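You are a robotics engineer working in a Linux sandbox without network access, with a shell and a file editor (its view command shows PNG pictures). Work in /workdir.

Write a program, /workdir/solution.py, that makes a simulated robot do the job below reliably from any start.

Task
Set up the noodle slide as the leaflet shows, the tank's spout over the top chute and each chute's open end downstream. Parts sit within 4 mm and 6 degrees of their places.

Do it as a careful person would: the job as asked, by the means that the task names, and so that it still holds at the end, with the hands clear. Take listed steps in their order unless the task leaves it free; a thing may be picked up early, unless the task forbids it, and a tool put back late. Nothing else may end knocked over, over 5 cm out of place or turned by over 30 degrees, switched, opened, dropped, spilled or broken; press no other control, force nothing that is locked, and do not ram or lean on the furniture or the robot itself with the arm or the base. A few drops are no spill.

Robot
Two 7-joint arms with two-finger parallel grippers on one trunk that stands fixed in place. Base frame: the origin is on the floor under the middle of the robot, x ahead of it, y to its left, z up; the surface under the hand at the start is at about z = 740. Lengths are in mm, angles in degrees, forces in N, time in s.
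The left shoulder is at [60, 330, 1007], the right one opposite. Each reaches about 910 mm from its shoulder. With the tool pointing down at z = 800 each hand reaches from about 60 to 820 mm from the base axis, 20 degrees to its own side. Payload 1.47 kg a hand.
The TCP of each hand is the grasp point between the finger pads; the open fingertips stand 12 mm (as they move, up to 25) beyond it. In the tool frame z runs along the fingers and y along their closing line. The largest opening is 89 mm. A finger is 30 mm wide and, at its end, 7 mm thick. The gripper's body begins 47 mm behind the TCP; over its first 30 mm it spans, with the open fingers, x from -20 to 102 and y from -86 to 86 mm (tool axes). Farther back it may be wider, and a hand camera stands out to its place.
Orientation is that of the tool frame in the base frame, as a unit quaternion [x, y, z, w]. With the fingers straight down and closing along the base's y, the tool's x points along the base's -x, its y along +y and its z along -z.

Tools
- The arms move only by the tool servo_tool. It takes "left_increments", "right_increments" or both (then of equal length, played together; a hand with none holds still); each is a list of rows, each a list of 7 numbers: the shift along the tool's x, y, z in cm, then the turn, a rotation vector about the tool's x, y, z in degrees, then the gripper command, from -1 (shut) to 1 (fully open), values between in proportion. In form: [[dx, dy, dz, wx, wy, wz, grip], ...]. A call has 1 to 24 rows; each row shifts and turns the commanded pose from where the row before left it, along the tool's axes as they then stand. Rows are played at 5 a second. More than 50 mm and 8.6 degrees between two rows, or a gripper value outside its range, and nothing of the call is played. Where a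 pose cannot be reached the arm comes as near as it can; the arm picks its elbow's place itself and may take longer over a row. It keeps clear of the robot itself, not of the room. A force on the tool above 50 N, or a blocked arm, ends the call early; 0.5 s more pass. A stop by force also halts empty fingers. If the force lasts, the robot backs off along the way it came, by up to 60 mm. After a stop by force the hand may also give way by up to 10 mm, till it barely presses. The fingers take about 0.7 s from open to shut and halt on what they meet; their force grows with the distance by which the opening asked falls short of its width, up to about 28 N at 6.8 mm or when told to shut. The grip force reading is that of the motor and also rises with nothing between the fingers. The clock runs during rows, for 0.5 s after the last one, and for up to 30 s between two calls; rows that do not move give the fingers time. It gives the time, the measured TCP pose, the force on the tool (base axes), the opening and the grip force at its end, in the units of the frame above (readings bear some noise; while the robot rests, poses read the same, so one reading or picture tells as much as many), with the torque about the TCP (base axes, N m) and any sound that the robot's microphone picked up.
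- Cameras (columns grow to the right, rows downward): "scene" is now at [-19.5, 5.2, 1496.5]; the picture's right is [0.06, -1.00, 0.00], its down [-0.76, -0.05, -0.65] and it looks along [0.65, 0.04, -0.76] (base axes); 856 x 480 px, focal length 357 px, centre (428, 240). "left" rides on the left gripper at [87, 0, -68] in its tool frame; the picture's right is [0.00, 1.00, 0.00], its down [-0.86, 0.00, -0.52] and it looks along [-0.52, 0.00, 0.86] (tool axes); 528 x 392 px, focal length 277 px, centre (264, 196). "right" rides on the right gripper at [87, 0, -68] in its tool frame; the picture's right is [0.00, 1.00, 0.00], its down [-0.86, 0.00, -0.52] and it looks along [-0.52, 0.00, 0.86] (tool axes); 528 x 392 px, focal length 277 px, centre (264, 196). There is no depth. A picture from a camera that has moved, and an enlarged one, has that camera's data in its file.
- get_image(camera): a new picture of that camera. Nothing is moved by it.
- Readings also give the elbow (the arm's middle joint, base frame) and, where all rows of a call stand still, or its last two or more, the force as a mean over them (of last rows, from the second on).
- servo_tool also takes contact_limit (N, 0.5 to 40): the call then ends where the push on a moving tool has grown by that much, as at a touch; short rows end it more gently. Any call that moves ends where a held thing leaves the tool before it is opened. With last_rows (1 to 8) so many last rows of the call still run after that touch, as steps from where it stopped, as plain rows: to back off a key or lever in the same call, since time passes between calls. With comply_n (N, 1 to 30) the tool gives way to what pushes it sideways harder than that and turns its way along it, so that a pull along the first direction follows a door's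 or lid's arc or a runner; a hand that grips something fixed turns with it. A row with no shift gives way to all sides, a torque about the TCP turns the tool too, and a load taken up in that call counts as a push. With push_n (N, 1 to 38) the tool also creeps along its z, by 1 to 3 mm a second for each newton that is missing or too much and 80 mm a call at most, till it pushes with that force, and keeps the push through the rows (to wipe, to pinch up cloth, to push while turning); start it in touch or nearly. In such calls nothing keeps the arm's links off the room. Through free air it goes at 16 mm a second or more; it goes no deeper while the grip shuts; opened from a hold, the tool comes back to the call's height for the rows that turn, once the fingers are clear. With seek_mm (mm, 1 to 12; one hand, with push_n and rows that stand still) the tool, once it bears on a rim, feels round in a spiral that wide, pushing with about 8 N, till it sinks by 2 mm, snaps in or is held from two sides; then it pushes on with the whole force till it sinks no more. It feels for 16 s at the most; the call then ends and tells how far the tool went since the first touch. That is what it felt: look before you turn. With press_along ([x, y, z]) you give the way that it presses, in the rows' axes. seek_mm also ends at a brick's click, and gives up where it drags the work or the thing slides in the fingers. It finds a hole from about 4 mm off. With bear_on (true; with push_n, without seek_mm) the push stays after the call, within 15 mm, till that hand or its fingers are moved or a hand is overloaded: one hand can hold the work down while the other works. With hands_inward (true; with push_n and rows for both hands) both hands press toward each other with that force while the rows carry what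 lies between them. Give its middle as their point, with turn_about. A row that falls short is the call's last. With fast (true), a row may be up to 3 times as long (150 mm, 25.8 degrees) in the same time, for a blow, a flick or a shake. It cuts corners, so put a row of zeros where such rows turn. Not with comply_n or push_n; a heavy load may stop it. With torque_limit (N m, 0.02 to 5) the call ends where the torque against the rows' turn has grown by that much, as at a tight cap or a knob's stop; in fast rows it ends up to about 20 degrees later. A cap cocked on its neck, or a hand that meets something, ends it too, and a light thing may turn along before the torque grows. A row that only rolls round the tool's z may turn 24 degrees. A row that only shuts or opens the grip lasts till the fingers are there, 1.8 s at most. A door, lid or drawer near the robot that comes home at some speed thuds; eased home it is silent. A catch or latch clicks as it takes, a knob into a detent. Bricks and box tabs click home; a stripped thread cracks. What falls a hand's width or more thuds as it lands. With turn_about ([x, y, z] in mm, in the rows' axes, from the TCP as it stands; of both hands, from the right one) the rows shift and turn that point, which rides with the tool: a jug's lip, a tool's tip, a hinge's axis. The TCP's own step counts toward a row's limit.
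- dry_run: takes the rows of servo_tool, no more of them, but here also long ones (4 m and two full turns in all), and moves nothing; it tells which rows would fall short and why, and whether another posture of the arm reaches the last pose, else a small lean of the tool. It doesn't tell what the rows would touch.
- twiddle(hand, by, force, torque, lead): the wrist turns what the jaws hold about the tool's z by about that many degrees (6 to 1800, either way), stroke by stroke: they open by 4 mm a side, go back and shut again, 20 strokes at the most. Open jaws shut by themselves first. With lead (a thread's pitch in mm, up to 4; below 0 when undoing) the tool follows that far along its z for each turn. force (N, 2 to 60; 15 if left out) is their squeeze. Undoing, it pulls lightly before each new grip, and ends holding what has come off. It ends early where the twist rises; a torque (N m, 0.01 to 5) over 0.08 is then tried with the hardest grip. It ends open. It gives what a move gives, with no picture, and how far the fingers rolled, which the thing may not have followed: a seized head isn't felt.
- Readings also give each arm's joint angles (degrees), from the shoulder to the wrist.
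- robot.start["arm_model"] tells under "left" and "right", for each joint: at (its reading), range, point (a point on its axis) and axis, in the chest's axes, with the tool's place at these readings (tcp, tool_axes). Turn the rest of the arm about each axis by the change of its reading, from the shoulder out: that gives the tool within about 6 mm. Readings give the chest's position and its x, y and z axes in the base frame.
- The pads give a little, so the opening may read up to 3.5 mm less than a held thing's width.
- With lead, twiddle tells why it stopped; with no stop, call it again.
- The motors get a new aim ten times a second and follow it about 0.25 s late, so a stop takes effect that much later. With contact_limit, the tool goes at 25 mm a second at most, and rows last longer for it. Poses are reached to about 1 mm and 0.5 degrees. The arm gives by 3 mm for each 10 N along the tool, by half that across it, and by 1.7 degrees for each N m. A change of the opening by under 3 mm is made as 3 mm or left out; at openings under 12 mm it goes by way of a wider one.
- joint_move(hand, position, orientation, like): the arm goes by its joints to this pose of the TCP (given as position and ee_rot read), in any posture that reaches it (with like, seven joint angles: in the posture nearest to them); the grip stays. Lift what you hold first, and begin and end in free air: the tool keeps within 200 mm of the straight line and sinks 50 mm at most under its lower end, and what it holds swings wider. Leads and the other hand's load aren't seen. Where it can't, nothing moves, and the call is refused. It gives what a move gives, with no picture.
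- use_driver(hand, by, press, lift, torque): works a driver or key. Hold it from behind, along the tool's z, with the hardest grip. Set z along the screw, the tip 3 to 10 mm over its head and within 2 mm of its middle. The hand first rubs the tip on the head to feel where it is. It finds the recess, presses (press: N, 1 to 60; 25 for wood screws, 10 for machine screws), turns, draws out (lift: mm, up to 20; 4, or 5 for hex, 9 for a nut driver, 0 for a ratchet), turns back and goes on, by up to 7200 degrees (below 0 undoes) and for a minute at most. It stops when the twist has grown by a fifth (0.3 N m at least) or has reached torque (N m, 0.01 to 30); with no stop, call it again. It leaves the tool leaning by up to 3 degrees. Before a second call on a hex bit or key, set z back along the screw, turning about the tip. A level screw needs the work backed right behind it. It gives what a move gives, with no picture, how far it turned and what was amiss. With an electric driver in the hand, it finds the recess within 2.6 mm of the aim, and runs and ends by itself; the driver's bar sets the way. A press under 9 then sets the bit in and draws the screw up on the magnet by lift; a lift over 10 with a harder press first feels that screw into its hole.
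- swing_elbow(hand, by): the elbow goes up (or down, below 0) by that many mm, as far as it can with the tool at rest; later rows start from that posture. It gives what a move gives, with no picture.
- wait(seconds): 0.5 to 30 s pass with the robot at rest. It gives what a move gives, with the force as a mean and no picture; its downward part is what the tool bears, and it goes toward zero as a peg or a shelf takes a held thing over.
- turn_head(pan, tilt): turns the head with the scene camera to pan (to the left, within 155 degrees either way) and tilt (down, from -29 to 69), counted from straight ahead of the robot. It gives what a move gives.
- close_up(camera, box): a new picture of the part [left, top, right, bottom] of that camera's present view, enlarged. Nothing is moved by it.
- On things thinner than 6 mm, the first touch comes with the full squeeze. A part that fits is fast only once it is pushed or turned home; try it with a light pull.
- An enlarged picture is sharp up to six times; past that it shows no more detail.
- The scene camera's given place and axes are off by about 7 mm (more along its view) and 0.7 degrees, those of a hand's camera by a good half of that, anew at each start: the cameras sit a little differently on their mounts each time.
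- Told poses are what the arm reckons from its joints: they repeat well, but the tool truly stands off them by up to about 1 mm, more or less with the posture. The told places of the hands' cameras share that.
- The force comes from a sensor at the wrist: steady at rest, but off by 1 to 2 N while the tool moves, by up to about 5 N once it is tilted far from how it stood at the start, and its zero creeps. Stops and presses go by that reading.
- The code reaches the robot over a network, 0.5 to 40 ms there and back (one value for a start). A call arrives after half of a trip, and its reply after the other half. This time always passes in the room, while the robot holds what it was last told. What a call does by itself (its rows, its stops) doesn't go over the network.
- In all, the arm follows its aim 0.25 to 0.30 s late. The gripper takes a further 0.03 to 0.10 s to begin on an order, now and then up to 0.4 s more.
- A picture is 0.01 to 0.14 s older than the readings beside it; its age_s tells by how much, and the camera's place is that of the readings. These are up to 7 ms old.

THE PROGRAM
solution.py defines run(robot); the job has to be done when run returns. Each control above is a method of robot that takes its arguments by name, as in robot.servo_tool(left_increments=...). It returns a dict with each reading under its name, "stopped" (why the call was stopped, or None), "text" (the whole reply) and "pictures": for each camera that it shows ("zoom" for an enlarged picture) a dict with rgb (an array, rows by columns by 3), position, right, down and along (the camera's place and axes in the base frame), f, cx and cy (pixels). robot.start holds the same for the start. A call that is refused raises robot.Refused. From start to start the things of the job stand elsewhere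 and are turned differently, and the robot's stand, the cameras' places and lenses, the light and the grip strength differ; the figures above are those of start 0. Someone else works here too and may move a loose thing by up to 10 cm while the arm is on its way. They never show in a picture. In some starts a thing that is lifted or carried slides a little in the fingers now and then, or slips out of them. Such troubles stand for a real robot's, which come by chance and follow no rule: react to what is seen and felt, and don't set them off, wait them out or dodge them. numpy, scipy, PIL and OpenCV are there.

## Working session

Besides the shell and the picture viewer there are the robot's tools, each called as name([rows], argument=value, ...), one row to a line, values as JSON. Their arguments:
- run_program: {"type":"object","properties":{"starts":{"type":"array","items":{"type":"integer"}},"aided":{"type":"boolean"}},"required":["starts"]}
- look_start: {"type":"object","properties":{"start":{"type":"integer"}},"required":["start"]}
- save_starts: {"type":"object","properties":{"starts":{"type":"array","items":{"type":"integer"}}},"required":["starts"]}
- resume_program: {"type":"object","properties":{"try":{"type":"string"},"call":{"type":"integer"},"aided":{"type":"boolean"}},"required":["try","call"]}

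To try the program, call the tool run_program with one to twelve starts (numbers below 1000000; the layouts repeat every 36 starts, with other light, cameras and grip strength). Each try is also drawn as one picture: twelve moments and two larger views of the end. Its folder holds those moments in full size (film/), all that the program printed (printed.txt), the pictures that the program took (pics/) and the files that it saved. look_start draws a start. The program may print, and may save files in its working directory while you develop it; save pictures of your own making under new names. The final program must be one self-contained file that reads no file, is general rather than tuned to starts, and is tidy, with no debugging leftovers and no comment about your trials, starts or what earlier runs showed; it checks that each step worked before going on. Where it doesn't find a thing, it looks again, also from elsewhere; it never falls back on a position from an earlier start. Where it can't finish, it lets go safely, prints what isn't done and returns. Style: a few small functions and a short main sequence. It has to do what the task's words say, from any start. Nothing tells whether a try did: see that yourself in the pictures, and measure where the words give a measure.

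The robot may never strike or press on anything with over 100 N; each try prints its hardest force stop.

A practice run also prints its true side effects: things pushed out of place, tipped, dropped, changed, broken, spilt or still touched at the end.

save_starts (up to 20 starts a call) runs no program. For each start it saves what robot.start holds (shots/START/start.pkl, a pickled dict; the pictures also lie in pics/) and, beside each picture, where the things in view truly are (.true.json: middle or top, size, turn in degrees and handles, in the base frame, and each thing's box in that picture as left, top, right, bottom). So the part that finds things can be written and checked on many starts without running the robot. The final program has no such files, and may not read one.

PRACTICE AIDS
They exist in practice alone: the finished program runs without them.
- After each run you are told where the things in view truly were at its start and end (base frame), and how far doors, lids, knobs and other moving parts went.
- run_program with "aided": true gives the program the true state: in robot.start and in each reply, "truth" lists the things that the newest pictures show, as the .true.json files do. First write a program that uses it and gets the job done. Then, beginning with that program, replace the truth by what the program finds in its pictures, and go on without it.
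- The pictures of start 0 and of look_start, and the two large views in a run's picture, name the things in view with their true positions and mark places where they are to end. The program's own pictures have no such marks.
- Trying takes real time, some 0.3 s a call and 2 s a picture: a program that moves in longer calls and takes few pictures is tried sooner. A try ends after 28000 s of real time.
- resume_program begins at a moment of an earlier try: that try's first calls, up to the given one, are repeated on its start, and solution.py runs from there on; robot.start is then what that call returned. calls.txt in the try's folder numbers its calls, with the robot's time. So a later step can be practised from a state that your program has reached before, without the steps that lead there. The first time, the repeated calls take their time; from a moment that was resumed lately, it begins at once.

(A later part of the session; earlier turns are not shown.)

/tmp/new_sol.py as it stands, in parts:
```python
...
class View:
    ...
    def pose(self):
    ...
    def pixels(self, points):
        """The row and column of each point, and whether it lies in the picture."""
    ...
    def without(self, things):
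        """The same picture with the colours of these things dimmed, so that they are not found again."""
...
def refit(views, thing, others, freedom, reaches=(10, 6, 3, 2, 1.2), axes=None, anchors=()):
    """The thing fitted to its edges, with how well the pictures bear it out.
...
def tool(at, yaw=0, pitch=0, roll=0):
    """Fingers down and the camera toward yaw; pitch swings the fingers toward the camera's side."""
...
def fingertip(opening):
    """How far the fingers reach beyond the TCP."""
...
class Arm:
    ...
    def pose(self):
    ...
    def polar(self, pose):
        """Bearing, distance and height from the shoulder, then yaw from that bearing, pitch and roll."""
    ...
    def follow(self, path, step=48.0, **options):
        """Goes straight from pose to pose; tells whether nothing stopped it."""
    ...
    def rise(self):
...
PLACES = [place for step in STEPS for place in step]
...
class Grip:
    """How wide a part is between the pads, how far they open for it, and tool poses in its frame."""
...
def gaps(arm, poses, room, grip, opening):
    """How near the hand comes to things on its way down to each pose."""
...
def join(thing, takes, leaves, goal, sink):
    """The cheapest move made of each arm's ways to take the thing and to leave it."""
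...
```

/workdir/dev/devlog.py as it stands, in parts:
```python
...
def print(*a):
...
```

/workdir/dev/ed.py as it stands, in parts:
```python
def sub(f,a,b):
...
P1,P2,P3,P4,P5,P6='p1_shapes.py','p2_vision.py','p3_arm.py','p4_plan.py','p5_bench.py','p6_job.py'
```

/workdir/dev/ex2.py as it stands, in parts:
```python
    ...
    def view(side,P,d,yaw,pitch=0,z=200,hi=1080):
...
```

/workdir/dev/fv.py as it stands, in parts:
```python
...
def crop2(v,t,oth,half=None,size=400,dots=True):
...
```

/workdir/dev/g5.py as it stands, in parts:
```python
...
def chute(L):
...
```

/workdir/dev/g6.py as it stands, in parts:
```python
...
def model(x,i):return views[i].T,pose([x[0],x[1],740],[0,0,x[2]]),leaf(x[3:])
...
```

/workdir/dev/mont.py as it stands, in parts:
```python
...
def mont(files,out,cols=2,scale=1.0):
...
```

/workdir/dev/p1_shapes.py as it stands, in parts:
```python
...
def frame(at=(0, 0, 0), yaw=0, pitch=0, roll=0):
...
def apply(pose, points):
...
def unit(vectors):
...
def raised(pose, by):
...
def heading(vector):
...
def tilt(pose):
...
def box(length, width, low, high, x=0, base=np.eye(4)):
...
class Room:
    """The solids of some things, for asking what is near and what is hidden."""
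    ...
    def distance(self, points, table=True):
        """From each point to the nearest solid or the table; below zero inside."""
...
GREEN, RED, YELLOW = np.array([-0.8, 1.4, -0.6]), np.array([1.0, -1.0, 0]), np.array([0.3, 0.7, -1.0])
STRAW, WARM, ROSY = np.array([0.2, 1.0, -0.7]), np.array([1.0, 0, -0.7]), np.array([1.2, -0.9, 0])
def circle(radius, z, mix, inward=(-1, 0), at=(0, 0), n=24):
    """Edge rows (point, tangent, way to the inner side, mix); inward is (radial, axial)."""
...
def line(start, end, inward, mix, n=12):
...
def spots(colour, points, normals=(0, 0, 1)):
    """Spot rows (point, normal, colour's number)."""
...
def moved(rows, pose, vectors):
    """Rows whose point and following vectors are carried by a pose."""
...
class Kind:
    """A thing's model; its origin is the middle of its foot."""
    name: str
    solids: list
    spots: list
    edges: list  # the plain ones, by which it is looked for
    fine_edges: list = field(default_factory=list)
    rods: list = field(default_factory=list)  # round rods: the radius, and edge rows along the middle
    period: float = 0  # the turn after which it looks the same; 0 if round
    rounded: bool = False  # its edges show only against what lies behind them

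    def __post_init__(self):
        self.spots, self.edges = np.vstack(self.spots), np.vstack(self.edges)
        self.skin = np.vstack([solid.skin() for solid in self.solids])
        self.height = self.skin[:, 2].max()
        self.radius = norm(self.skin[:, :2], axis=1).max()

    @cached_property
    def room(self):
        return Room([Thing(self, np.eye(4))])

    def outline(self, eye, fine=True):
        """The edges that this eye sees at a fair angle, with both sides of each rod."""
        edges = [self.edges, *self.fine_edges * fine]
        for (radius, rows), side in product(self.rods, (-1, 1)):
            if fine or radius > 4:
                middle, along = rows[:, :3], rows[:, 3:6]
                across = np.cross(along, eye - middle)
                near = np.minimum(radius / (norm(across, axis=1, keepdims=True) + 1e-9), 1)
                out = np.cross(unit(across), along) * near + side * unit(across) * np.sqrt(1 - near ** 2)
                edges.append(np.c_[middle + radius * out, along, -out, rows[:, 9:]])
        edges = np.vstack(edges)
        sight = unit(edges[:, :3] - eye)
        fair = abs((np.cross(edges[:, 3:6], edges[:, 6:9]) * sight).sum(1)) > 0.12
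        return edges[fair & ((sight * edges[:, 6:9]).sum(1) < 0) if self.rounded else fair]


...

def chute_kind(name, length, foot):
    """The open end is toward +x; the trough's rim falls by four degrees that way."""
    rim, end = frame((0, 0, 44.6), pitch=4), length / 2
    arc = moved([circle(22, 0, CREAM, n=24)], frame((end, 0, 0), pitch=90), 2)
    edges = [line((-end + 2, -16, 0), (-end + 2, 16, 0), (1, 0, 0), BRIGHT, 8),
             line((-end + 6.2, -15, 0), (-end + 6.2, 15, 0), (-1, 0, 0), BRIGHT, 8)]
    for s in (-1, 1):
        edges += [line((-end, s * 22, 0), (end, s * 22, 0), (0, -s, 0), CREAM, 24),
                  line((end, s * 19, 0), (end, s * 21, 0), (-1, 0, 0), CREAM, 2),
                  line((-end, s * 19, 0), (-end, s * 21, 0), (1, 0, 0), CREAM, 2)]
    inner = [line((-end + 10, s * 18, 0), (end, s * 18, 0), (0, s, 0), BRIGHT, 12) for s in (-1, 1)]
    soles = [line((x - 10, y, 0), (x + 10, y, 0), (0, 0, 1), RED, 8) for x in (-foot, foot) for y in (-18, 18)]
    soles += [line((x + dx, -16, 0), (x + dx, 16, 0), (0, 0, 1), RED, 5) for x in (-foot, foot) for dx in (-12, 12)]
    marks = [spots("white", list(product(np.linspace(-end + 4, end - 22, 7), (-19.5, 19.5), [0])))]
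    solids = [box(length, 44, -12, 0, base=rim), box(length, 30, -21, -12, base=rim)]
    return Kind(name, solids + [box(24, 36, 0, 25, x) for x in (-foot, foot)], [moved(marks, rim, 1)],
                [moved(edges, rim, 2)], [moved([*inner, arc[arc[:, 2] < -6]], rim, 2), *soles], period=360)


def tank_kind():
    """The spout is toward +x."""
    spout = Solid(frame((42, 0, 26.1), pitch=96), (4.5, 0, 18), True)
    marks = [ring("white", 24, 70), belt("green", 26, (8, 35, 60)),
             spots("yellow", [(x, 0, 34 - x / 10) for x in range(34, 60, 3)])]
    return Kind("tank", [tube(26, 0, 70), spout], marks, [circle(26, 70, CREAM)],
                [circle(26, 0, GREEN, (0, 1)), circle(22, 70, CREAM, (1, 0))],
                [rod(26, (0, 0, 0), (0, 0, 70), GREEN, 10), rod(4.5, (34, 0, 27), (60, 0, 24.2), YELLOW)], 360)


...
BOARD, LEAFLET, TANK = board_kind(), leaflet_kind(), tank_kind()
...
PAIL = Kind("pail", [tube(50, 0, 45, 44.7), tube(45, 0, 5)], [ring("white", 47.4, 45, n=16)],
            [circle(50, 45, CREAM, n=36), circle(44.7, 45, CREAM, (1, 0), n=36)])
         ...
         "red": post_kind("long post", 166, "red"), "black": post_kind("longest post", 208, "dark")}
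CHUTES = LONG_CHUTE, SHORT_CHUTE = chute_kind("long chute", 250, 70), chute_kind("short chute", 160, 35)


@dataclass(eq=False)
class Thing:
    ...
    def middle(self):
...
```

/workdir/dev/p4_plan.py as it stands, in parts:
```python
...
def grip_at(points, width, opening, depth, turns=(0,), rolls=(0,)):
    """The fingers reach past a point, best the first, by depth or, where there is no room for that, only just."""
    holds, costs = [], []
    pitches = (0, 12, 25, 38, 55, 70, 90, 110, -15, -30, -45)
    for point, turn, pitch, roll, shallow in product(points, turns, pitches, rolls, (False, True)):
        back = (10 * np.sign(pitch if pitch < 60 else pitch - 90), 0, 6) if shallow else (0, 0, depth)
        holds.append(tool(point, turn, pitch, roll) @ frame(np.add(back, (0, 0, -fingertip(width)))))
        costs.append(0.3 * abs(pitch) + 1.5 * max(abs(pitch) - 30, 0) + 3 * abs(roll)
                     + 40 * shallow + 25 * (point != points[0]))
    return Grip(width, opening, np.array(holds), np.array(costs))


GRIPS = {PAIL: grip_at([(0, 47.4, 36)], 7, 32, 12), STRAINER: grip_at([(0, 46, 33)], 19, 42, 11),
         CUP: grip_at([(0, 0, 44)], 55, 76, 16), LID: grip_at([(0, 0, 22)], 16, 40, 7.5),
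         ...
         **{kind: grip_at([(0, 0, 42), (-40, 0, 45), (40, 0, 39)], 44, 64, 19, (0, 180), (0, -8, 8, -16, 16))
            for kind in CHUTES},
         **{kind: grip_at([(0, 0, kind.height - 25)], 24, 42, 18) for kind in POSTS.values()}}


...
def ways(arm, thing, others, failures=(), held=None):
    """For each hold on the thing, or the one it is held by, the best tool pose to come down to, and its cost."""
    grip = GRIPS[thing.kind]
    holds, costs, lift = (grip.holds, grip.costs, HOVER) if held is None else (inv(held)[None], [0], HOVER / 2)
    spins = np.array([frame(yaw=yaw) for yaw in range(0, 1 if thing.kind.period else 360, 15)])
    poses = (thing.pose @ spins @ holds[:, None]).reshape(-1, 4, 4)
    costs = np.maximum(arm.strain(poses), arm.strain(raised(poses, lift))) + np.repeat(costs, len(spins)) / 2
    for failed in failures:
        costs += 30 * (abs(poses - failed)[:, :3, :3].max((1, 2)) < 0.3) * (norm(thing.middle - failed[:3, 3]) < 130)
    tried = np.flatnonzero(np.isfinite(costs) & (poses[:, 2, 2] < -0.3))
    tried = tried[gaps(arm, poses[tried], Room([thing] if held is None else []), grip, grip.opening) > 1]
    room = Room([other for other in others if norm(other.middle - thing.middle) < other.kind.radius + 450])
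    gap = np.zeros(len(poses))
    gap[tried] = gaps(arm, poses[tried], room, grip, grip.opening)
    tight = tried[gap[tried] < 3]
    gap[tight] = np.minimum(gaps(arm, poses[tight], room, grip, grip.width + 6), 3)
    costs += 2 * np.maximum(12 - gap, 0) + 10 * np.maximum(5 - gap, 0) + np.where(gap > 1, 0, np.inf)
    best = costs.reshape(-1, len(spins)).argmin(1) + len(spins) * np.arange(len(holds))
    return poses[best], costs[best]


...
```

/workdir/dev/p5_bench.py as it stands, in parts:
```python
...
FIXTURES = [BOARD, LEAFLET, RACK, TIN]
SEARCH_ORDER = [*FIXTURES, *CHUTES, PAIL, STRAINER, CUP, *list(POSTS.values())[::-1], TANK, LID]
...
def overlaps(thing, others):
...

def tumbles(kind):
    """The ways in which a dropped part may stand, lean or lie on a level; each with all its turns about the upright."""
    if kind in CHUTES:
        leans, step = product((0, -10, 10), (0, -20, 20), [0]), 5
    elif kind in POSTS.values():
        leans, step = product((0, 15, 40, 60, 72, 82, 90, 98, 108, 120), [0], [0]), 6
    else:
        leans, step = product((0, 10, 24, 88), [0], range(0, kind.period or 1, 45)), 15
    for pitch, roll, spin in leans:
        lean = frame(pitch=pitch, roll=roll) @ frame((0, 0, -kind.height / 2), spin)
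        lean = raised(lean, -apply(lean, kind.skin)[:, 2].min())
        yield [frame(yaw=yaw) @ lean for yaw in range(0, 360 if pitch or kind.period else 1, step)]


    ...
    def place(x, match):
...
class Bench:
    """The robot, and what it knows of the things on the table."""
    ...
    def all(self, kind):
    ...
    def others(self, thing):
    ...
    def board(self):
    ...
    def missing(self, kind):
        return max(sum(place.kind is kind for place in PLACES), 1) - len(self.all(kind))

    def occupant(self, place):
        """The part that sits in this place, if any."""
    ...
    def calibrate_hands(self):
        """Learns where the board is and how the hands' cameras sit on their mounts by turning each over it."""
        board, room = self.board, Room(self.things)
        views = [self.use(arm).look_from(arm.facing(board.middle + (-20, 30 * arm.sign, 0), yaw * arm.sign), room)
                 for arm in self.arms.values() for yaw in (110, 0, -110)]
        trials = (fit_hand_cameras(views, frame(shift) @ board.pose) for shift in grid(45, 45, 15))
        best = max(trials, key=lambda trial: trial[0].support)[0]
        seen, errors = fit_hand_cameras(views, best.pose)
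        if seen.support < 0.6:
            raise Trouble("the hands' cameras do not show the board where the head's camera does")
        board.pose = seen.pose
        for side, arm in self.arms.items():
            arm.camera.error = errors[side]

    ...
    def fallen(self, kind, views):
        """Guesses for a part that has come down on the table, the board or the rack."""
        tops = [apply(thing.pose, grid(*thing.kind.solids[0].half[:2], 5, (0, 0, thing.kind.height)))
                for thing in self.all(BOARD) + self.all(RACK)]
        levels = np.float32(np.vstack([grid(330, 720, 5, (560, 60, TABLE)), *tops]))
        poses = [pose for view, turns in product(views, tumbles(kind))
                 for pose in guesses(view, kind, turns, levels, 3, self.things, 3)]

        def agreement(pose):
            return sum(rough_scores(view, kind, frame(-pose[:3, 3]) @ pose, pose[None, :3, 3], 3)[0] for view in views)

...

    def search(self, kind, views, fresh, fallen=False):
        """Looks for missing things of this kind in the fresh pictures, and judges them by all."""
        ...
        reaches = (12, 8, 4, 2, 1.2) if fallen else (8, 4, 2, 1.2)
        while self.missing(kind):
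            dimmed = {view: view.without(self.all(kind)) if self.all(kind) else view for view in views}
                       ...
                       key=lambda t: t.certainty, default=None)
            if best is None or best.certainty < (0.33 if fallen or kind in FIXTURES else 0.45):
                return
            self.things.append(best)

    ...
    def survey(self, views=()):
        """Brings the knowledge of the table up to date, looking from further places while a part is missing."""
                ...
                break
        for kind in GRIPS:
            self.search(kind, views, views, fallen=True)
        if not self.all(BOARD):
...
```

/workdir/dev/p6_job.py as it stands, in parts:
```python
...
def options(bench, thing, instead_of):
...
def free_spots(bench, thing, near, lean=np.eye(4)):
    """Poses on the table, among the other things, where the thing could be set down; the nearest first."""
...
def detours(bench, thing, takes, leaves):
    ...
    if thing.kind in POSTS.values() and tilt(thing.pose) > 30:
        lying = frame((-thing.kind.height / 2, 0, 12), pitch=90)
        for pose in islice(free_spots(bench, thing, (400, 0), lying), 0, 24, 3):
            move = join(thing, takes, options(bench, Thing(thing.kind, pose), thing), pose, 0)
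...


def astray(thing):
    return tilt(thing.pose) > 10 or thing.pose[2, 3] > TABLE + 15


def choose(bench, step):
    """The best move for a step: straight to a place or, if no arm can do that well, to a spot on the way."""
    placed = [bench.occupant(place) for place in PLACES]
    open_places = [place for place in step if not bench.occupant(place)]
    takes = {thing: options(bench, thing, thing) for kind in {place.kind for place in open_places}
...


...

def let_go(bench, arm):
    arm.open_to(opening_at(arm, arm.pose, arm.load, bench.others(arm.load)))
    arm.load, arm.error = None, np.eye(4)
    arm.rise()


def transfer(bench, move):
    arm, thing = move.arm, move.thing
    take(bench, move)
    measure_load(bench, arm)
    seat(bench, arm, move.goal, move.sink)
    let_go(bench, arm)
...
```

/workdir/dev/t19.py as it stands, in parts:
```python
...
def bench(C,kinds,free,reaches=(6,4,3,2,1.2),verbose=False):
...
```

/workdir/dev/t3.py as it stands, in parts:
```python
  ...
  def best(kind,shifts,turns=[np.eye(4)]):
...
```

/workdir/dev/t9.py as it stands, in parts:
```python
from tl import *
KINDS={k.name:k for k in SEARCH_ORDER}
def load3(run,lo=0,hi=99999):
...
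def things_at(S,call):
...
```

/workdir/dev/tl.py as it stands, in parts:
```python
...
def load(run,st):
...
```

View /workdir/pics/m.png

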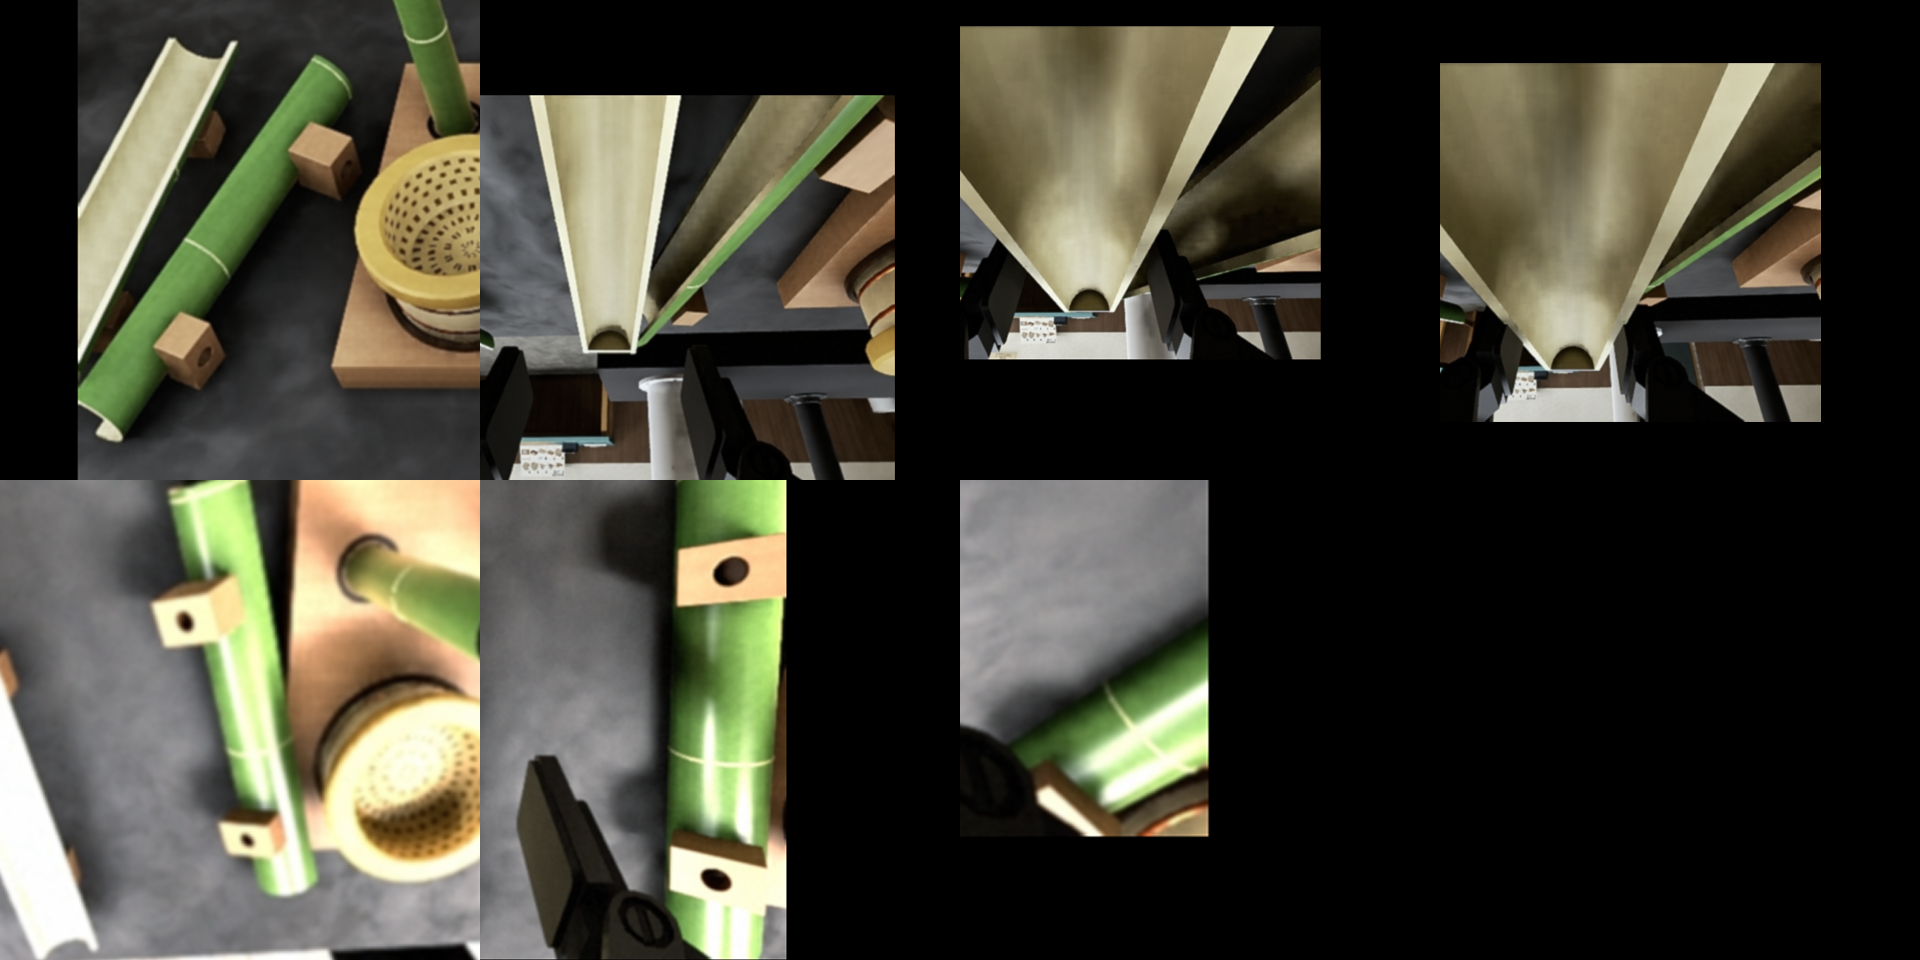

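```bash
cd /workdir/dev; mkdir -p bak23; cp p[0-9]_*.py bak23/; cat ed.py; cat > e.py <<'E'
from ed import *
sub(P4,"holds.append(tool(point, turn, pitch, roll) @ frame(np.add(back, (0, 0, -fingertip(width)))))",
 "hold = frame(point, turn, roll=roll) @ tool((0, 0, 0), pitch=pitch)\n        holds.append(hold @ frame(np.add(back, (0, 0, -fingertip(width)))))")
sub(P1,"""    rounded: bool = False  # its edges show only against what lies behind them
""","""    rounded: bool = False  # its edges show only against what lies behind them
    grazing: float = 0.12  # the sine of the flattest angle at which an edge shows
    upright: "Kind" = None  # if it is a model of a part seen from below, that part's own
""")
sub(P1,"* sight).sum(1)) > 0.12\n","* sight).sum(1)) > self.grazing\n        if self.upright:\n            fair &= self.room.distance(edges[:, :3], table=False) < 5\n")
sub(P1,'''def tank_kind():''','''def toppled_kind(chute):
    """A chute that lies on its side or its rim, and shows its green back and its feet."""
    rim, end, feet = chute.solids[0].pose @ frame((0, 0, 6)), chute.solids[0].half[0], chute.solids[2:]
    back = moved([circle(22, 0, GREEN, (0, 1))], frame(pitch=90), 2)
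    back = back[back[:, 2] < 0]
    edges = [moved([back], frame(yaw=yaw) @ frame((-end, 0, 0)), 2) for yaw in (0, 180)]
    edges += [line((-end, y, 0), (end, y, 0), (0, 0, -1), GREEN, 16) for y in (-22, 22)]
    marks = [spots("green", back[::2, :3] + (x, 0, 0), unit(back[::2, :3])) for x in np.linspace(15 - end, end - 15, 6)]
    edges, marks = [moved(edges, rim, 2)], [moved(marks, rim, 1)]
    for x, a, b in product([foot.pose[0, 3] for foot in feet], (-1, 1), (-1, 1)):
        edges += [line((x + 12 * a, 18 * b, 0), (x + 12 * a, 18 * b, 18), (-0.7 * a, -0.7 * b, 0), RED, 5),
                  line((x, 18 * b, 0), (x + 12 * a, 18 * b, 0), (0, -0.7 * b, 0.7), RED, 3),
                  line((x + 12 * a, 0, 0), (x + 12 * a, 18 * b, 0), (-0.7 * a, 0, 0.7), RED, 4)]
        marks += [spots("wood", [(x + 6 * a, 18 * b, 8), (x + 6 * a, 12 * b, 0)], [(0, b, 0), (0, 0, -1)])]
    axis = moved([line((-end, 0, 0), (end, 0, 0), (0, 0, 0), GREEN, 16)], rim, 2)
    return Kind("toppled " + chute.name, chute.solids, marks, edges, [], [(22, axis)], 360, grazing=0.55, upright=chute)


def tank_kind():''')
sub(P1,'''chute_kind("short chute", 160, 35)
''','''chute_kind("short chute", 160, 35)
TOPPLED = [toppled_kind(chute) for chute in CHUTES]
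''')
sub(P5,"""    if kind in CHUTES:
        leans, step""","""    if kind in TOPPLED:
        leans, step = product([0], (85, 115, 148, 180, -148, -115, -85), [0]), 5
    elif kind in CHUTES:
        leans, step""")
sub(P5,"""        return max(sum(place.kind is kind for place in PLACES), 1) - len(self.all(kind))
""","""        part = kind.upright or kind
        known = sum(part in (thing.kind, thing.kind.upright) for thing in self.things)
        return max(sum(place.kind is part for place in PLACES), 1) - known
""")
E
python3 e.py; sed -i 's/^KINDS={k.name:k for k in SEARCH_ORDER}/KINDS={k.name:k for k in SEARCH_ORDER+TOPPLED}/' t9.py
cat > s2.py <<'E'
from fv import *
ims=[]
for run,lo,hi,p in (('023_start24',464,469,(494,352,761)),('019_start80',456,466,(450,248,767))):
    V,arms,sc,S=load3(run,lo,hi)
    B=Bench.__new__(Bench);B.things=[t for t in things_at(S,lo) if not(t.kind is LONG_CHUTE and norm(t.middle-p)<70 and abs(t.pose[1,3]-415)>5)]
    print([(t.kind.name,t.pose[:3,3].round()) for t in B.things if t.kind in CHUTES])
    t0=time.time();n=len(B.things)
    B.search(TOPPLED[0],V,V,True);print(time.time()-t0)
    for t in B.things[n:]:
        print(t.certainty,t.support,t.in_sight,t.colours,t.middle,tilt(t.pose),heading(t.pose[:3,0]))
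        W,*_=load3(run,lo,hi+40)
        ims+=[crop2(v,t,B.others(t),size=640) for v in W if v.pixels(t.middle[None])[2][0]][:3]
mont(ims,'/workdir/pics/m.png',3)
E
python3 s2.py
```

```text
def sub(f,a,b):
    s=open(f).read();assert s.count(a)==1,(f,s.count(a),a);open(f,'w').write(s.replace(a,b))
def between(f,a,b,new):
    s=open(f).read();i=s.index(a);j=s.index(b,i) if b else len(s);open(f,'w').write(s[:i]+new+s[j:])
P1,P2,P3,P4,P5,P6='p1_shapes.py','p2_vision.py','p3_arm.py','p4_plan.py','p5_bench.py','p6_job.py'
[('long chute', array([513., 415., 740.])), ('short chute', array([439., 575., 740.]))]
21.47793412208557
0.5907197675189456 0.9243243243243243 185 [np.float32(0.88899004), np.float32(0.44735795)] [495.39 354.2  757.24] 84.66368594220499 158.6942317031198
[('long chute', array([414., 394., 740.])), ('short chute', array([416., 548., 740.]))]
21.80702829360962
0.9444444444444444 0.9444444444444444 198 [np.float32(0.8219045), np.float32(0.9048144)] [450.21 248.01 767.97] 142.9535715681758 -166.3605678852665
```

View /workdir/pics/m.png

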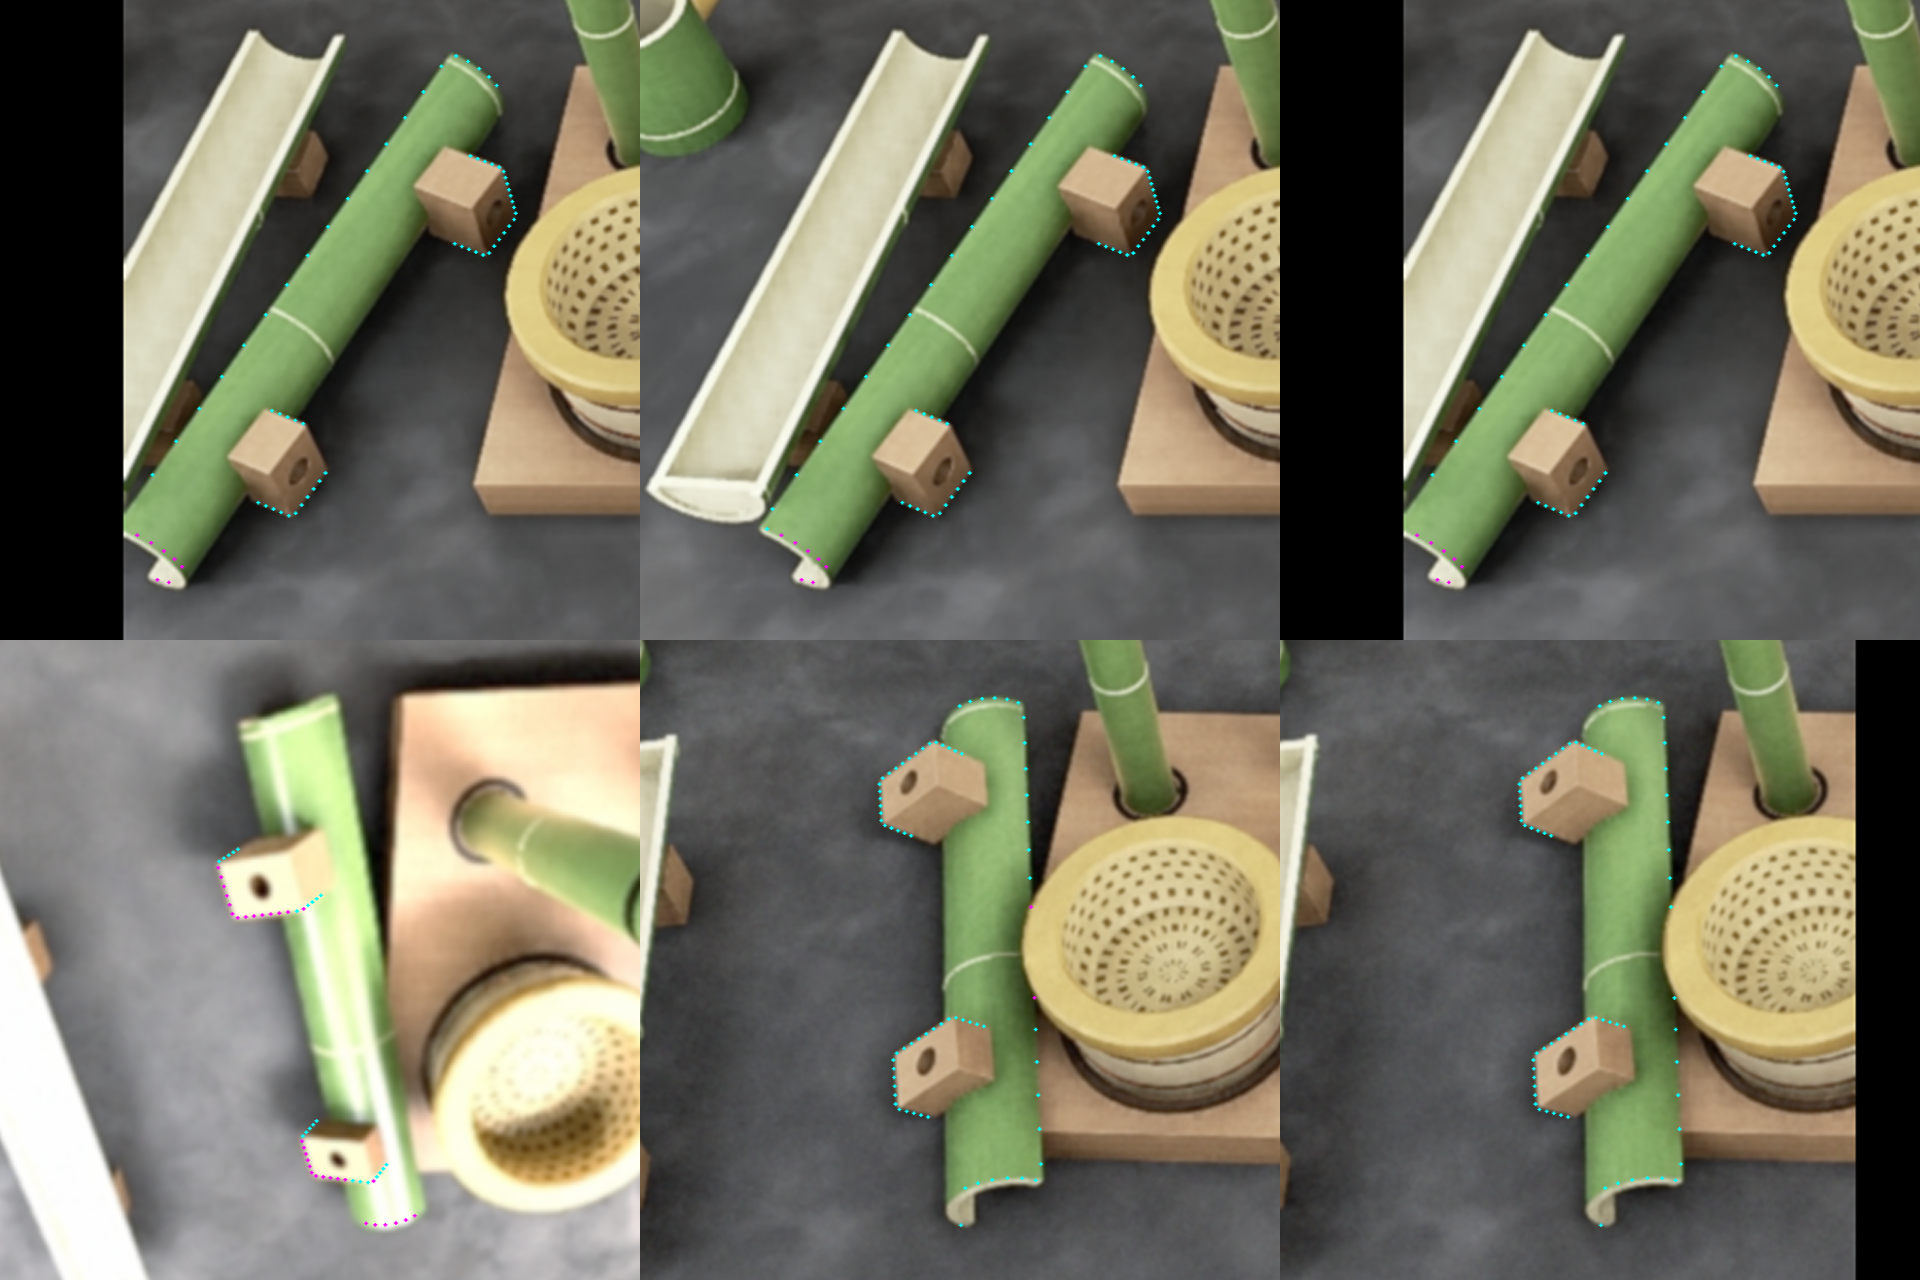

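```bash
cd /workdir/dev; cat > e.py <<'E'
from ed import *
between(P1,"def toppled_kind","def tank_kind",'''def toppled_kind(name, length, foot, upright):
    """A chute that lies on its side or its rim, and shows its green back and its feet."""
    end, back = length / 2, moved([circle(22, 0, GREEN, (0, 1))], frame(pitch=90), 2)
    back = back[back[:, 2] < 0]
    edges = [moved([back], frame(yaw=yaw) @ frame((-end, 0, 0)), 2) for yaw in (0, 180)]
    edges += [line((-end, y, 0), (end, y, 0), (0, 0, -1), GREEN, 16) for y in (-22, 22)]
    marks = [spots("green", back[::2, :3] + (x, 0, 0), unit(back[::2, :3])) for x in np.linspace(15 - end, end - 15, 6)]
    edges, marks = [moved(edges, RIM, 2)], [moved(marks, RIM, 1)]
    for x, a, b in product((-foot, foot), (-1, 1), (-1, 1)):
        corner = (x + 12 * a, 18 * b, 0)
        edges += [line(corner, (*corner[:2], 18), (-0.7 * a, -0.7 * b, 0), ROSY, 5),
                  line(corner, (x, 18 * b, 0), (0, -0.7 * b, 0.7), ROSY, 3),
                  line(corner, (x + 12 * a, 0, 0), (-0.7 * a, 0, 0.7), ROSY, 4)]
        marks += [spots("wood", [(x + 6 * a, 18 * b, 8), (x + 6 * a, 12 * b, 0)], [(0, b, 0), (0, 0, -1)])]
    solids = [box(length, 44 * np.cos(a), -22 * np.sin(a), 0, base=RIM) for a in np.radians((15, 35, 55, 75))]
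    axis = moved([line((-end, 0, 0), (end, 0, 0), (0, 0, 0), GREEN, 16)], RIM, 2)
    return Kind(name, solids + upright.solids[2:], marks, edges, [], [(22, axis)], 360, grazing=0.55, upright=upright)


''')
sub(P1,'''TOPPLED = [toppled_kind(chute) for chute in CHUTES]''','''TOPPLED = [toppled_kind("toppled long chute", 250, 70, LONG_CHUTE),
           toppled_kind("toppled short chute", 160, 35, SHORT_CHUTE)]''')
sub(P1,'''def chute_kind(name, length, foot):
    """The open end is toward +x; the trough's rim falls by four degrees that way."""
    rim, end = frame((0, 0, 44.6), pitch=4), length / 2
''','''RIM = frame((0, 0, 44.6), pitch=4)  # of a chute's trough; it falls toward the open end, +x


def chute_kind(name, length, foot):
    end = length / 2
''')
sub(P1,"base=rim), box(length, 30, -21, -12, base=rim)]","base=RIM), box(length, 30, -21, -12, base=RIM)]")
sub(P1,"""[moved(marks, rim, 1)],
                [moved(edges, rim, 2)], [moved([*inner, arc[arc[:, 2] < -6]], rim, 2)""","""[moved(marks, RIM, 1)],
                [moved(edges, RIM, 2)], [moved([*inner, arc[arc[:, 2] < -6]], RIM, 2)""")
sub(P4,'''GRIPS = {PAIL''','''def foot_grip(kind):
    """The fingers straddle a chute's foot, from below or from a side, and stop short of the trough."""
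    holds = []
    for foot, turn, angle in product(kind.solids[-2:], (-90, 90), (0, 15, 30, 45, 60, 75, 90)):
        x, side = foot.pose[0, 3], np.sin(np.radians(angle))
        height = min(apply(RIM, (x, 0, -25.5))[2] - 16 * side, 14)
        for way in (-1, 1):
            tip = frame((x, 7 * way * side, height), roll=way * angle) @ frame(yaw=turn)
            holds.append(tip @ frame((0, 0, -fingertip(24))))
    return Grip(24, 44, np.array(holds), np.zeros(len(holds)))


GRIPS = {PAIL''')
sub(P4,'''            for kind in CHUTES},
''','''            for kind in CHUTES},
         **{kind: foot_grip(kind) for kind in TOPPLED},
''')
sub(P4,'''    tried = tried[gaps(arm, poses[tried], Room([thing] if held is None else []), grip, grip.opening) > 1]
''','''    in_the_way = held is None and not (thing.kind in TOPPLED and tilt(thing.pose) < 30)
    tried = tried[gaps(arm, poses[tried], Room([thing] * in_the_way), grip, grip.opening) > 1]
''')
sub(P5,'''def tumbles(kind):''','''def lying(kind, pitch=0, roll=0, spin=0):
    """The pose of a leaning part that touches the level z = 0, with its middle over the origin."""
    lean = frame(pitch=pitch, roll=roll) @ frame((0, 0, -kind.height / 2), spin)
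    return raised(lean, -apply(lean, kind.skin)[:, 2].min())


def tumbles(kind):''')
sub(P5,'''        lean = frame(pitch=pitch, roll=roll) @ frame((0, 0, -kind.height / 2), spin)
        lean = raised(lean, -apply(lean, kind.skin)[:, 2].min())
''','''        lean = lying(kind, pitch, roll, spin)
''')
sub(P5,"""        part = kind.upright or kind
        known = sum(part in (thing.kind, thing.kind.upright) for thing in self.things)
        return max(sum(place.kind is part for place in PLACES), 1) - known
""","""        known = sum(kind in (thing.kind, thing.kind.upright) for thing in self.things)
        return max(sum(place.kind is kind for place in PLACES), 1) - known
""")
between(P5,"        while self.missing(kind):","            best = max(",'''        models = [kind, *(model for model in TOPPLED if fallen and model.upright is kind)]
        alike = [*CHUTES, *TOPPLED] if kind in CHUTES else [kind]
        while self.missing(kind):
            known = [thing for thing in self.things if thing.kind in alike]
            dimmed = {view: view.without(known) if known else view for view in views}
            hunches = [Thing(model, pose) for model in models
                       for pose in (self.fallen if fallen else self.standing)(model, [dimmed[view] for view in fresh])]
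            hunches += [Thing(kind, board.pose @ place.pose) for board, place in product(self.all(BOARD), PLACES)
                        if place.kind is kind]
            found = [refit(list(dimmed.values()), thing, self.things, freedom, reaches)
                     for thing in hunches if not overlaps(thing, self.things)]
''')
sub(P5,"""        for kind in GRIPS:
            self.search(kind, views, views, fallen=True)""","""        for kind in SEARCH_ORDER[len(FIXTURES):]:
            self.search(kind, views, views, fallen=True)""")
sub(P6,'''        lying = frame((-thing.kind.height / 2, 0, 12), pitch=90)
        for pose in islice(free_spots(bench, thing, (400, 0), lying), 0, 24, 3):''','''        for pose in islice(free_spots(bench, thing, (400, 0), lying(thing.kind, 90)), 0, 24, 3):''')
sub(P6,'''def astray(thing):''','''def rightings(bench, thing):
    """Moves that roll a toppled chute till it will fall on its feet or, on the way to that, onto a side."""
    def rolled(roll):
        spots = (free_spots(bench, thing, (450, 0), lying(thing.kind, roll=way * roll)) for way in (-1, 1))
        return [(pose, options(bench, Thing(thing.kind, pose), thing))
                for poses in spots for pose in islice(poses, 0, 150, 3)]

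    takes, ends = options(bench, thing, thing), rolled(25)
    yield from (join(thing, takes, leaves, pose, 0) for pose, leaves in ends)
    for pose, between in rolled(90):
        move = join(thing, takes, between, pose, 0)
        move.cost += min((join(thing, between, leaves, end, 0).cost for end, leaves in ends), default=np.inf) + 30
        yield move


def astray(thing):''')
sub(P6,'''    placed = [bench.occupant(place) for place in PLACES]
''','''    moves = [move for kind in TOPPLED for thing in bench.all(kind) for move in rightings(bench, thing)]
    if any(np.isfinite(move.cost) for move in moves):
        return min(moves, key=lambda move: move.cost)
    placed = [bench.occupant(place) for place in PLACES]
''')
sub(P6,'''    arm.load, arm.error = None, np.eye(4)
    arm.rise()
''','''    if arm.load.kind in TOPPLED:
        arm.follow([arm.pose @ frame((0, 0, -35))], step=5, contact_limit=6)
    arm.load, arm.error = None, np.eye(4)
    arm.rise()
''')
sub(P6,'''    let_go(bench, arm)
    freedom =''','''    let_go(bench, arm)
    if thing.kind in TOPPLED:
        bench.things.remove(thing)
        bench.survey()
    else:
        confirm(bench, arm, thing)


def confirm(bench, arm, thing):
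    """Looks whether the thing stays where the hand has left it."""
    freedom =''')
E
python3 e.py
cat > s2.py <<'E'
from fv import *
ims=[]
for run,lo,hi,p in (('023_start24',464,469,(494,352,761)),('019_start80',456,466,(450,248,767))):
    V,arms,sc,S=load3(run,lo,hi)
    B=Bench.__new__(Bench);B.things=[t for t in things_at(S,lo) if not(t.kind is LONG_CHUTE and norm(t.middle-p)<70 and abs(t.pose[1,3]-415)>5)]
    B.arms=arms;B.failures=[];B.ground=[t.pose[:2,3] for t in things_at(S,S[0][0])]
    t0=time.time();n=len(B.things)
    B.search(LONG_CHUTE,V,V);print('standing',len(B.things)-n)
    B.search(LONG_CHUTE,V,V,True);print(time.time()-t0)
    for t in B.things[n:]:
        print(t.kind.name,t.certainty,t.support,t.in_sight,t.colours,t.middle,tilt(t.pose),heading(t.pose[:3,0]))
        W,*_=load3(run,lo,hi+40)
        ims+=[crop2(v,t,B.others(t),size=480) for v in W if v.pixels(t.middle[None])[2][0]][:2]
        t0=time.time()
        for m in sorted(rightings(B,t),key=lambda m:m.cost)[:3]:print(m.cost,m.arm.side,m.arm.polar(m.take).round(),m.goal[:3,3].round(),tilt(m.goal),heading(m.goal[:3,0]))
        print(time.time()-t0)
mont(ims,'/workdir/pics/m.png',4)
E
python3 s2.py
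```

```text
standing 0
129.29888081550598
toppled long chute 0.5942872667981086 0.9299065420560748 214 [np.float32(0.8520521), np.float32(0.44735795)] [495.22 354.13 757.4 ] 84.57171791526001 158.66694560975594
82.41452014025933 left [   3.  359. -220.   65.    5.   -0.] [323. -80. 761.] 90.0 90.0
83.2222727042373 left [  -2.  493. -219.   71.    5.   -0.] [ 350. -149.  748.] 25.000000000000004 0.0
83.67467577467963 right [  62.  763. -222.    7.   20.   -0.] [ 443. -320.  761.] 90.0 90.0
1.993708848953247
standing 1
10.162230253219604
long chute 0.5078125 0.5078125 128 [np.float32(0.9929868)] [784.63 341.05 766.66] 0.0 18.205742560048797
inf left [   1.  725. -220.   17.   -0.    0.] [430. 291. 748.] 25.000000000000004 180.0
inf left [   1.  725. -220.   17.   -0.    0.] [390. 269. 748.] 25.000000000000004 0.0
inf left [   1.  725. -220.   17.   -0.    0.] [510. 291. 748.] 25.000000000000004 180.0
2.3542656898498535
```

View /workdir/pics/m.png

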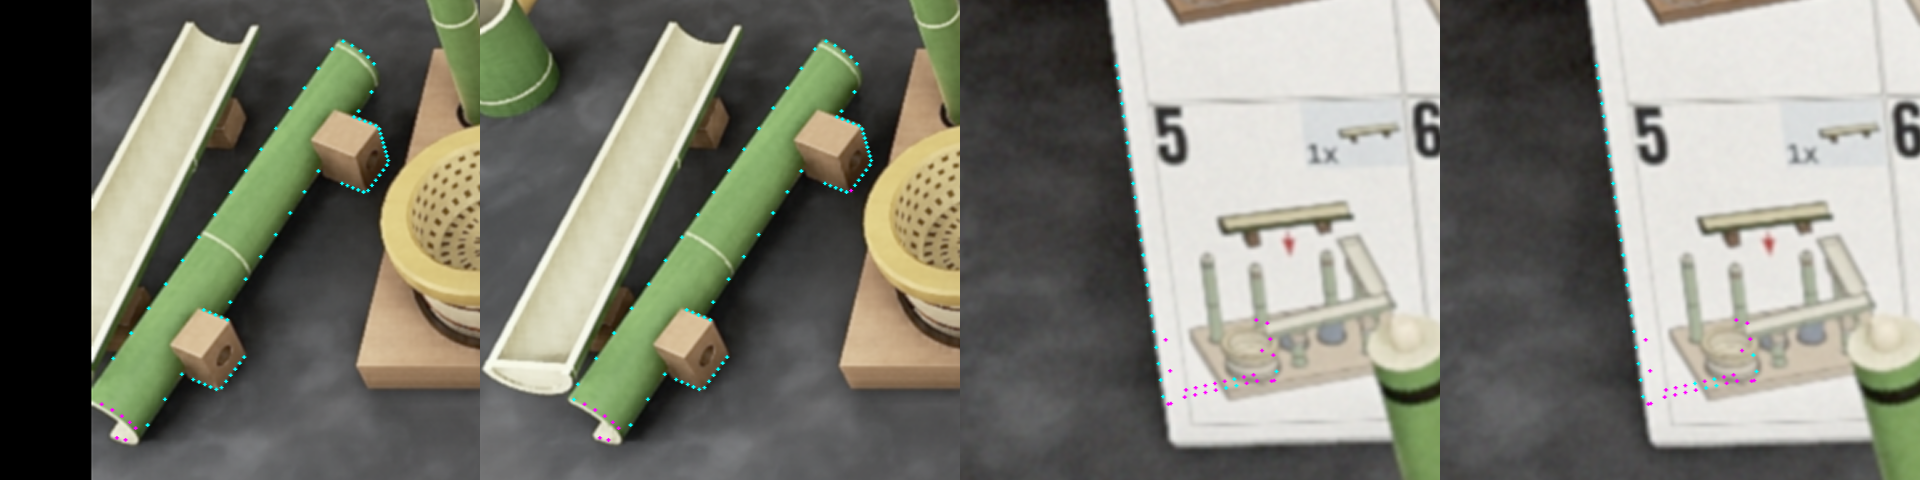

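```bash
cd /workdir/dev; cat > s3.py <<'E'
from fv import *
import os
out=[]
seen=set()
for run in sorted(os.listdir('/workdir/runs'))[::-1]:
    st=int(run.split('start')[1])
    if st in seen or run<'012' or not os.path.exists(f'/workdir/runs/{run}/states.pkl'):continue
    try:
        S=pickle.load(open(f'/workdir/runs/{run}/states.pkl','rb'))
        V,arms,sc,S=load3(run,0,S[0][0])
    except Exception as e:continue
    T=things_at(S,S[0][0]);tiles=[v for v in V if v.camera.name=='scene' and 990<v.focal<1010][:6]
    if not tiles:continue
    seen.add(st)
    r=[]
    for t in T:
        if t.kind in CHUTES:
            oth=[o for o in T if o is not t];known=[o for o in oth if o.kind in CHUTES]
            r.append((round(refit(tiles,t,[o for o in T if o.kind in FIXTURES]+known,(8,8,.3,0,0,5),(8,4,2,1.2)).certainty,2),round(refit([v.without(known) for v in tiles],t,[o for o in T if o.kind in FIXTURES]+known,(8,8,.3,0,0,5),(8,4,2,1.2)).certainty,2)))
    print(run,[tuple(map(float,x)) for x in r],flush=True)
E
python3 s3.py
```

```text
023_start74 [(0.95, 0.95), (0.96, 0.96), (0.97, 0.97)]
023_start62 [(0.98, 0.98), (0.97, 0.97), (0.95, 0.95)]
023_start28 [(0.97, 0.97), (0.95, 0.95), (0.5, 0.5)]
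023_start26 [(0.97, 0.97), (0.97, 0.97), (0.94, 0.94)]
023_start24 [(0.97, 0.97), (0.95, 0.95), (0.96, 0.96)]
019_start80 [(0.95, 0.95), (0.95, 0.95), (0.99, 0.99)]
019_start79 [(0.96, 0.96), (0.88, 0.88), (0.96, 0.96)]
019_start76 [(0.97, 0.97), (0.96, 0.96), (0.92, 0.92)]
019_start73 [(0.97, 0.97), (0.96, 0.96), (0.97, 0.97)]
019_start57 [(0.97, 0.97), (0.96, 0.96), (0.95, 0.95)]
019_start21 [(0.98, 0.98), (0.96, 0.96), (0.95, 0.95)]
016_start55 [(0.96, 0.96), (0.96, 0.96), (0.99, 0.99)]
016_start46 [(0.96, 0.96), (0.95, 0.95), (0.89, 0.89)]
016_start45 [(0.89, 0.89), (0.81, 0.81), (0.81, 0.81)]
016_start41 [(0.97, 0.97), (0.9, 0.9), (0.83, 0.83)]
016_start39 [(0.95, 0.95), (0.94, 0.94), (0.99, 0.99)]
016_start36 [(0.95, 0.95), (0.95, 0.95), (0.93, 0.93)]
016_start17 [(0.98, 0.98), (0.96, 0.96), (0.96, 0.96)]
016_start16 [(0.94, 0.94), (0.95, 0.95), (0.94, 0.94)]
015_start42 [(0.95, 0.95), (0.93, 0.93), (0.84, 0.84)]
015_start15 [(0.95, 0.95), (0.96, 0.96), (0.95, 0.95)]
014_start19 [(0.96, 0.96), (0.86, 0.86), (0.93, 0.93)]
014_start18 [(0.97, 0.97), (0.97, 0.97), (0.94, 0.94)]
013_start9 [(0.98, 0.98), (0.97, 0.97), (0.93, 0.93)]
013_start6 [(0.96, 0.96), (0.94, 0.94), (0.94, 0.94)]
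013_start5 [(0.98, 0.98), (0.93, 0.93), (0.95, 0.95)]
013_start14 [(0.96, 0.96), (0.95, 0.95), (0.94, 0.94)]
013_start1 [(0.97, 0.97), (0.96, 0.96), (0.97, 0.97)]
013_start0 [(0.98, 0.98), (0.95, 0.95), (0.98, 0.98)]
012_start8 [(0.95, 0.95), (0.95, 0.95), (0.9, 0.9)]
012_start7 [(0.96, 0.96), (0.88, 0.88), (0.98, 0.98)]
012_start4 [(0.98, 0.98), (0.96, 0.96), (0.95, 0.95)]
012_start3 [(0.96, 0.96), (0.95, 0.95), (0.99, 0.99)]
012_start2 [(0.97, 0.97), (0.95, 0.95), (0.95, 0.95)]
012_start13 [(0.99, 0.99), (0.96, 0.96), (0.99, 0.99)]
012_start12 [(0.96, 0.96), (0.97, 0.97), (0.99, 0.99)]
012_start11 [(0.97, 0.97), (0.96, 0.96), (0.97, 0.97)]
012_start10 [(0.95, 0.95), (0.95, 0.95), (0.9, 0.9)]
```

```bash
cd /workdir/dev; cat > e.py <<'E'
from ed import *
sub(P1,'''        marks += [spots("wood", [(x + 6 * a, 18 * b, 8), (x + 6 * a, 12 * b, 0)], [(0, b, 0), (0, 0, -1)])]
''','')
sub(P1,'''    edges, marks = [moved(edges, RIM, 2)], [moved(marks, RIM, 1)]
''','''    edges = [moved(edges, RIM, 2)]
''')
sub(P1,'''    return Kind(name, solids + upright.solids[2:], marks, edges, [], [(22, axis)], 360, grazing=0.55, upright=upright)
''','''    return Kind(name, solids + upright.solids[2:], [moved(marks, RIM, 1)], edges, rods=[(22, axis)],
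                period=360, grazing=0.55, upright=upright)
''')
sub(P5,'''        poses = [pose for view, turns in product(views, tumbles(kind))''','''        views = [view.without(self.all(LEAFLET)) for view in views]
        poses = [pose for view, turns in product(views, tumbles(kind))''')
sub(P5,'''            if best is None or best.certainty < (0.33 if fallen or kind in FIXTURES else 0.45):''','''            if best is None or best.certainty < least:''')
sub(P5,'''        models = [kind, *(model''','''        least = 0.33 if fallen or kind in FIXTURES else 0.7 if kind in CHUTES else 0.45
        models = [kind, *(model''')
E
python3 e.py; python3 s2.py
```

```text
standing 0
80.61863493919373
toppled long chute 0.9299065420560748 0.9299065420560748 214 [np.float32(0.8520521)] [495.22 354.13 757.4 ] 84.57171791526001 158.66694560975594
82.41452014025933 left [   3.  359. -220.   65.    5.   -0.] [323. -80. 761.] 90.0 90.0
83.2222727042373 left [  -2.  493. -219.   71.    5.   -0.] [ 350. -149.  748.] 25.000000000000004 0.0
83.67467577467963 right [  62.  763. -222.    7.   20.   -0.] [ 443. -320.  761.] 90.0 90.0
2.2735798358917236
standing 0
143.7312376499176
toppled long chute 0.9559471365638766 0.9559471365638766 227 [np.float32(0.8029698)] [450.13 247.84 768.3 ] 143.3053838665386 -166.3443173024912
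inf left [  -6.  453. -205.  -73.   37.    4.] [641.  -0. 748.] 25.000000000000004 90.0
inf left [  -6.  453. -205.  -73.   37.    4.] [470. 291. 748.] 25.000000000000004 180.0
inf left [  -6.  453. -205.  -73.   37.    4.] [510. 269. 748.] 25.000000000000004 0.0
1.8825218677520752
```

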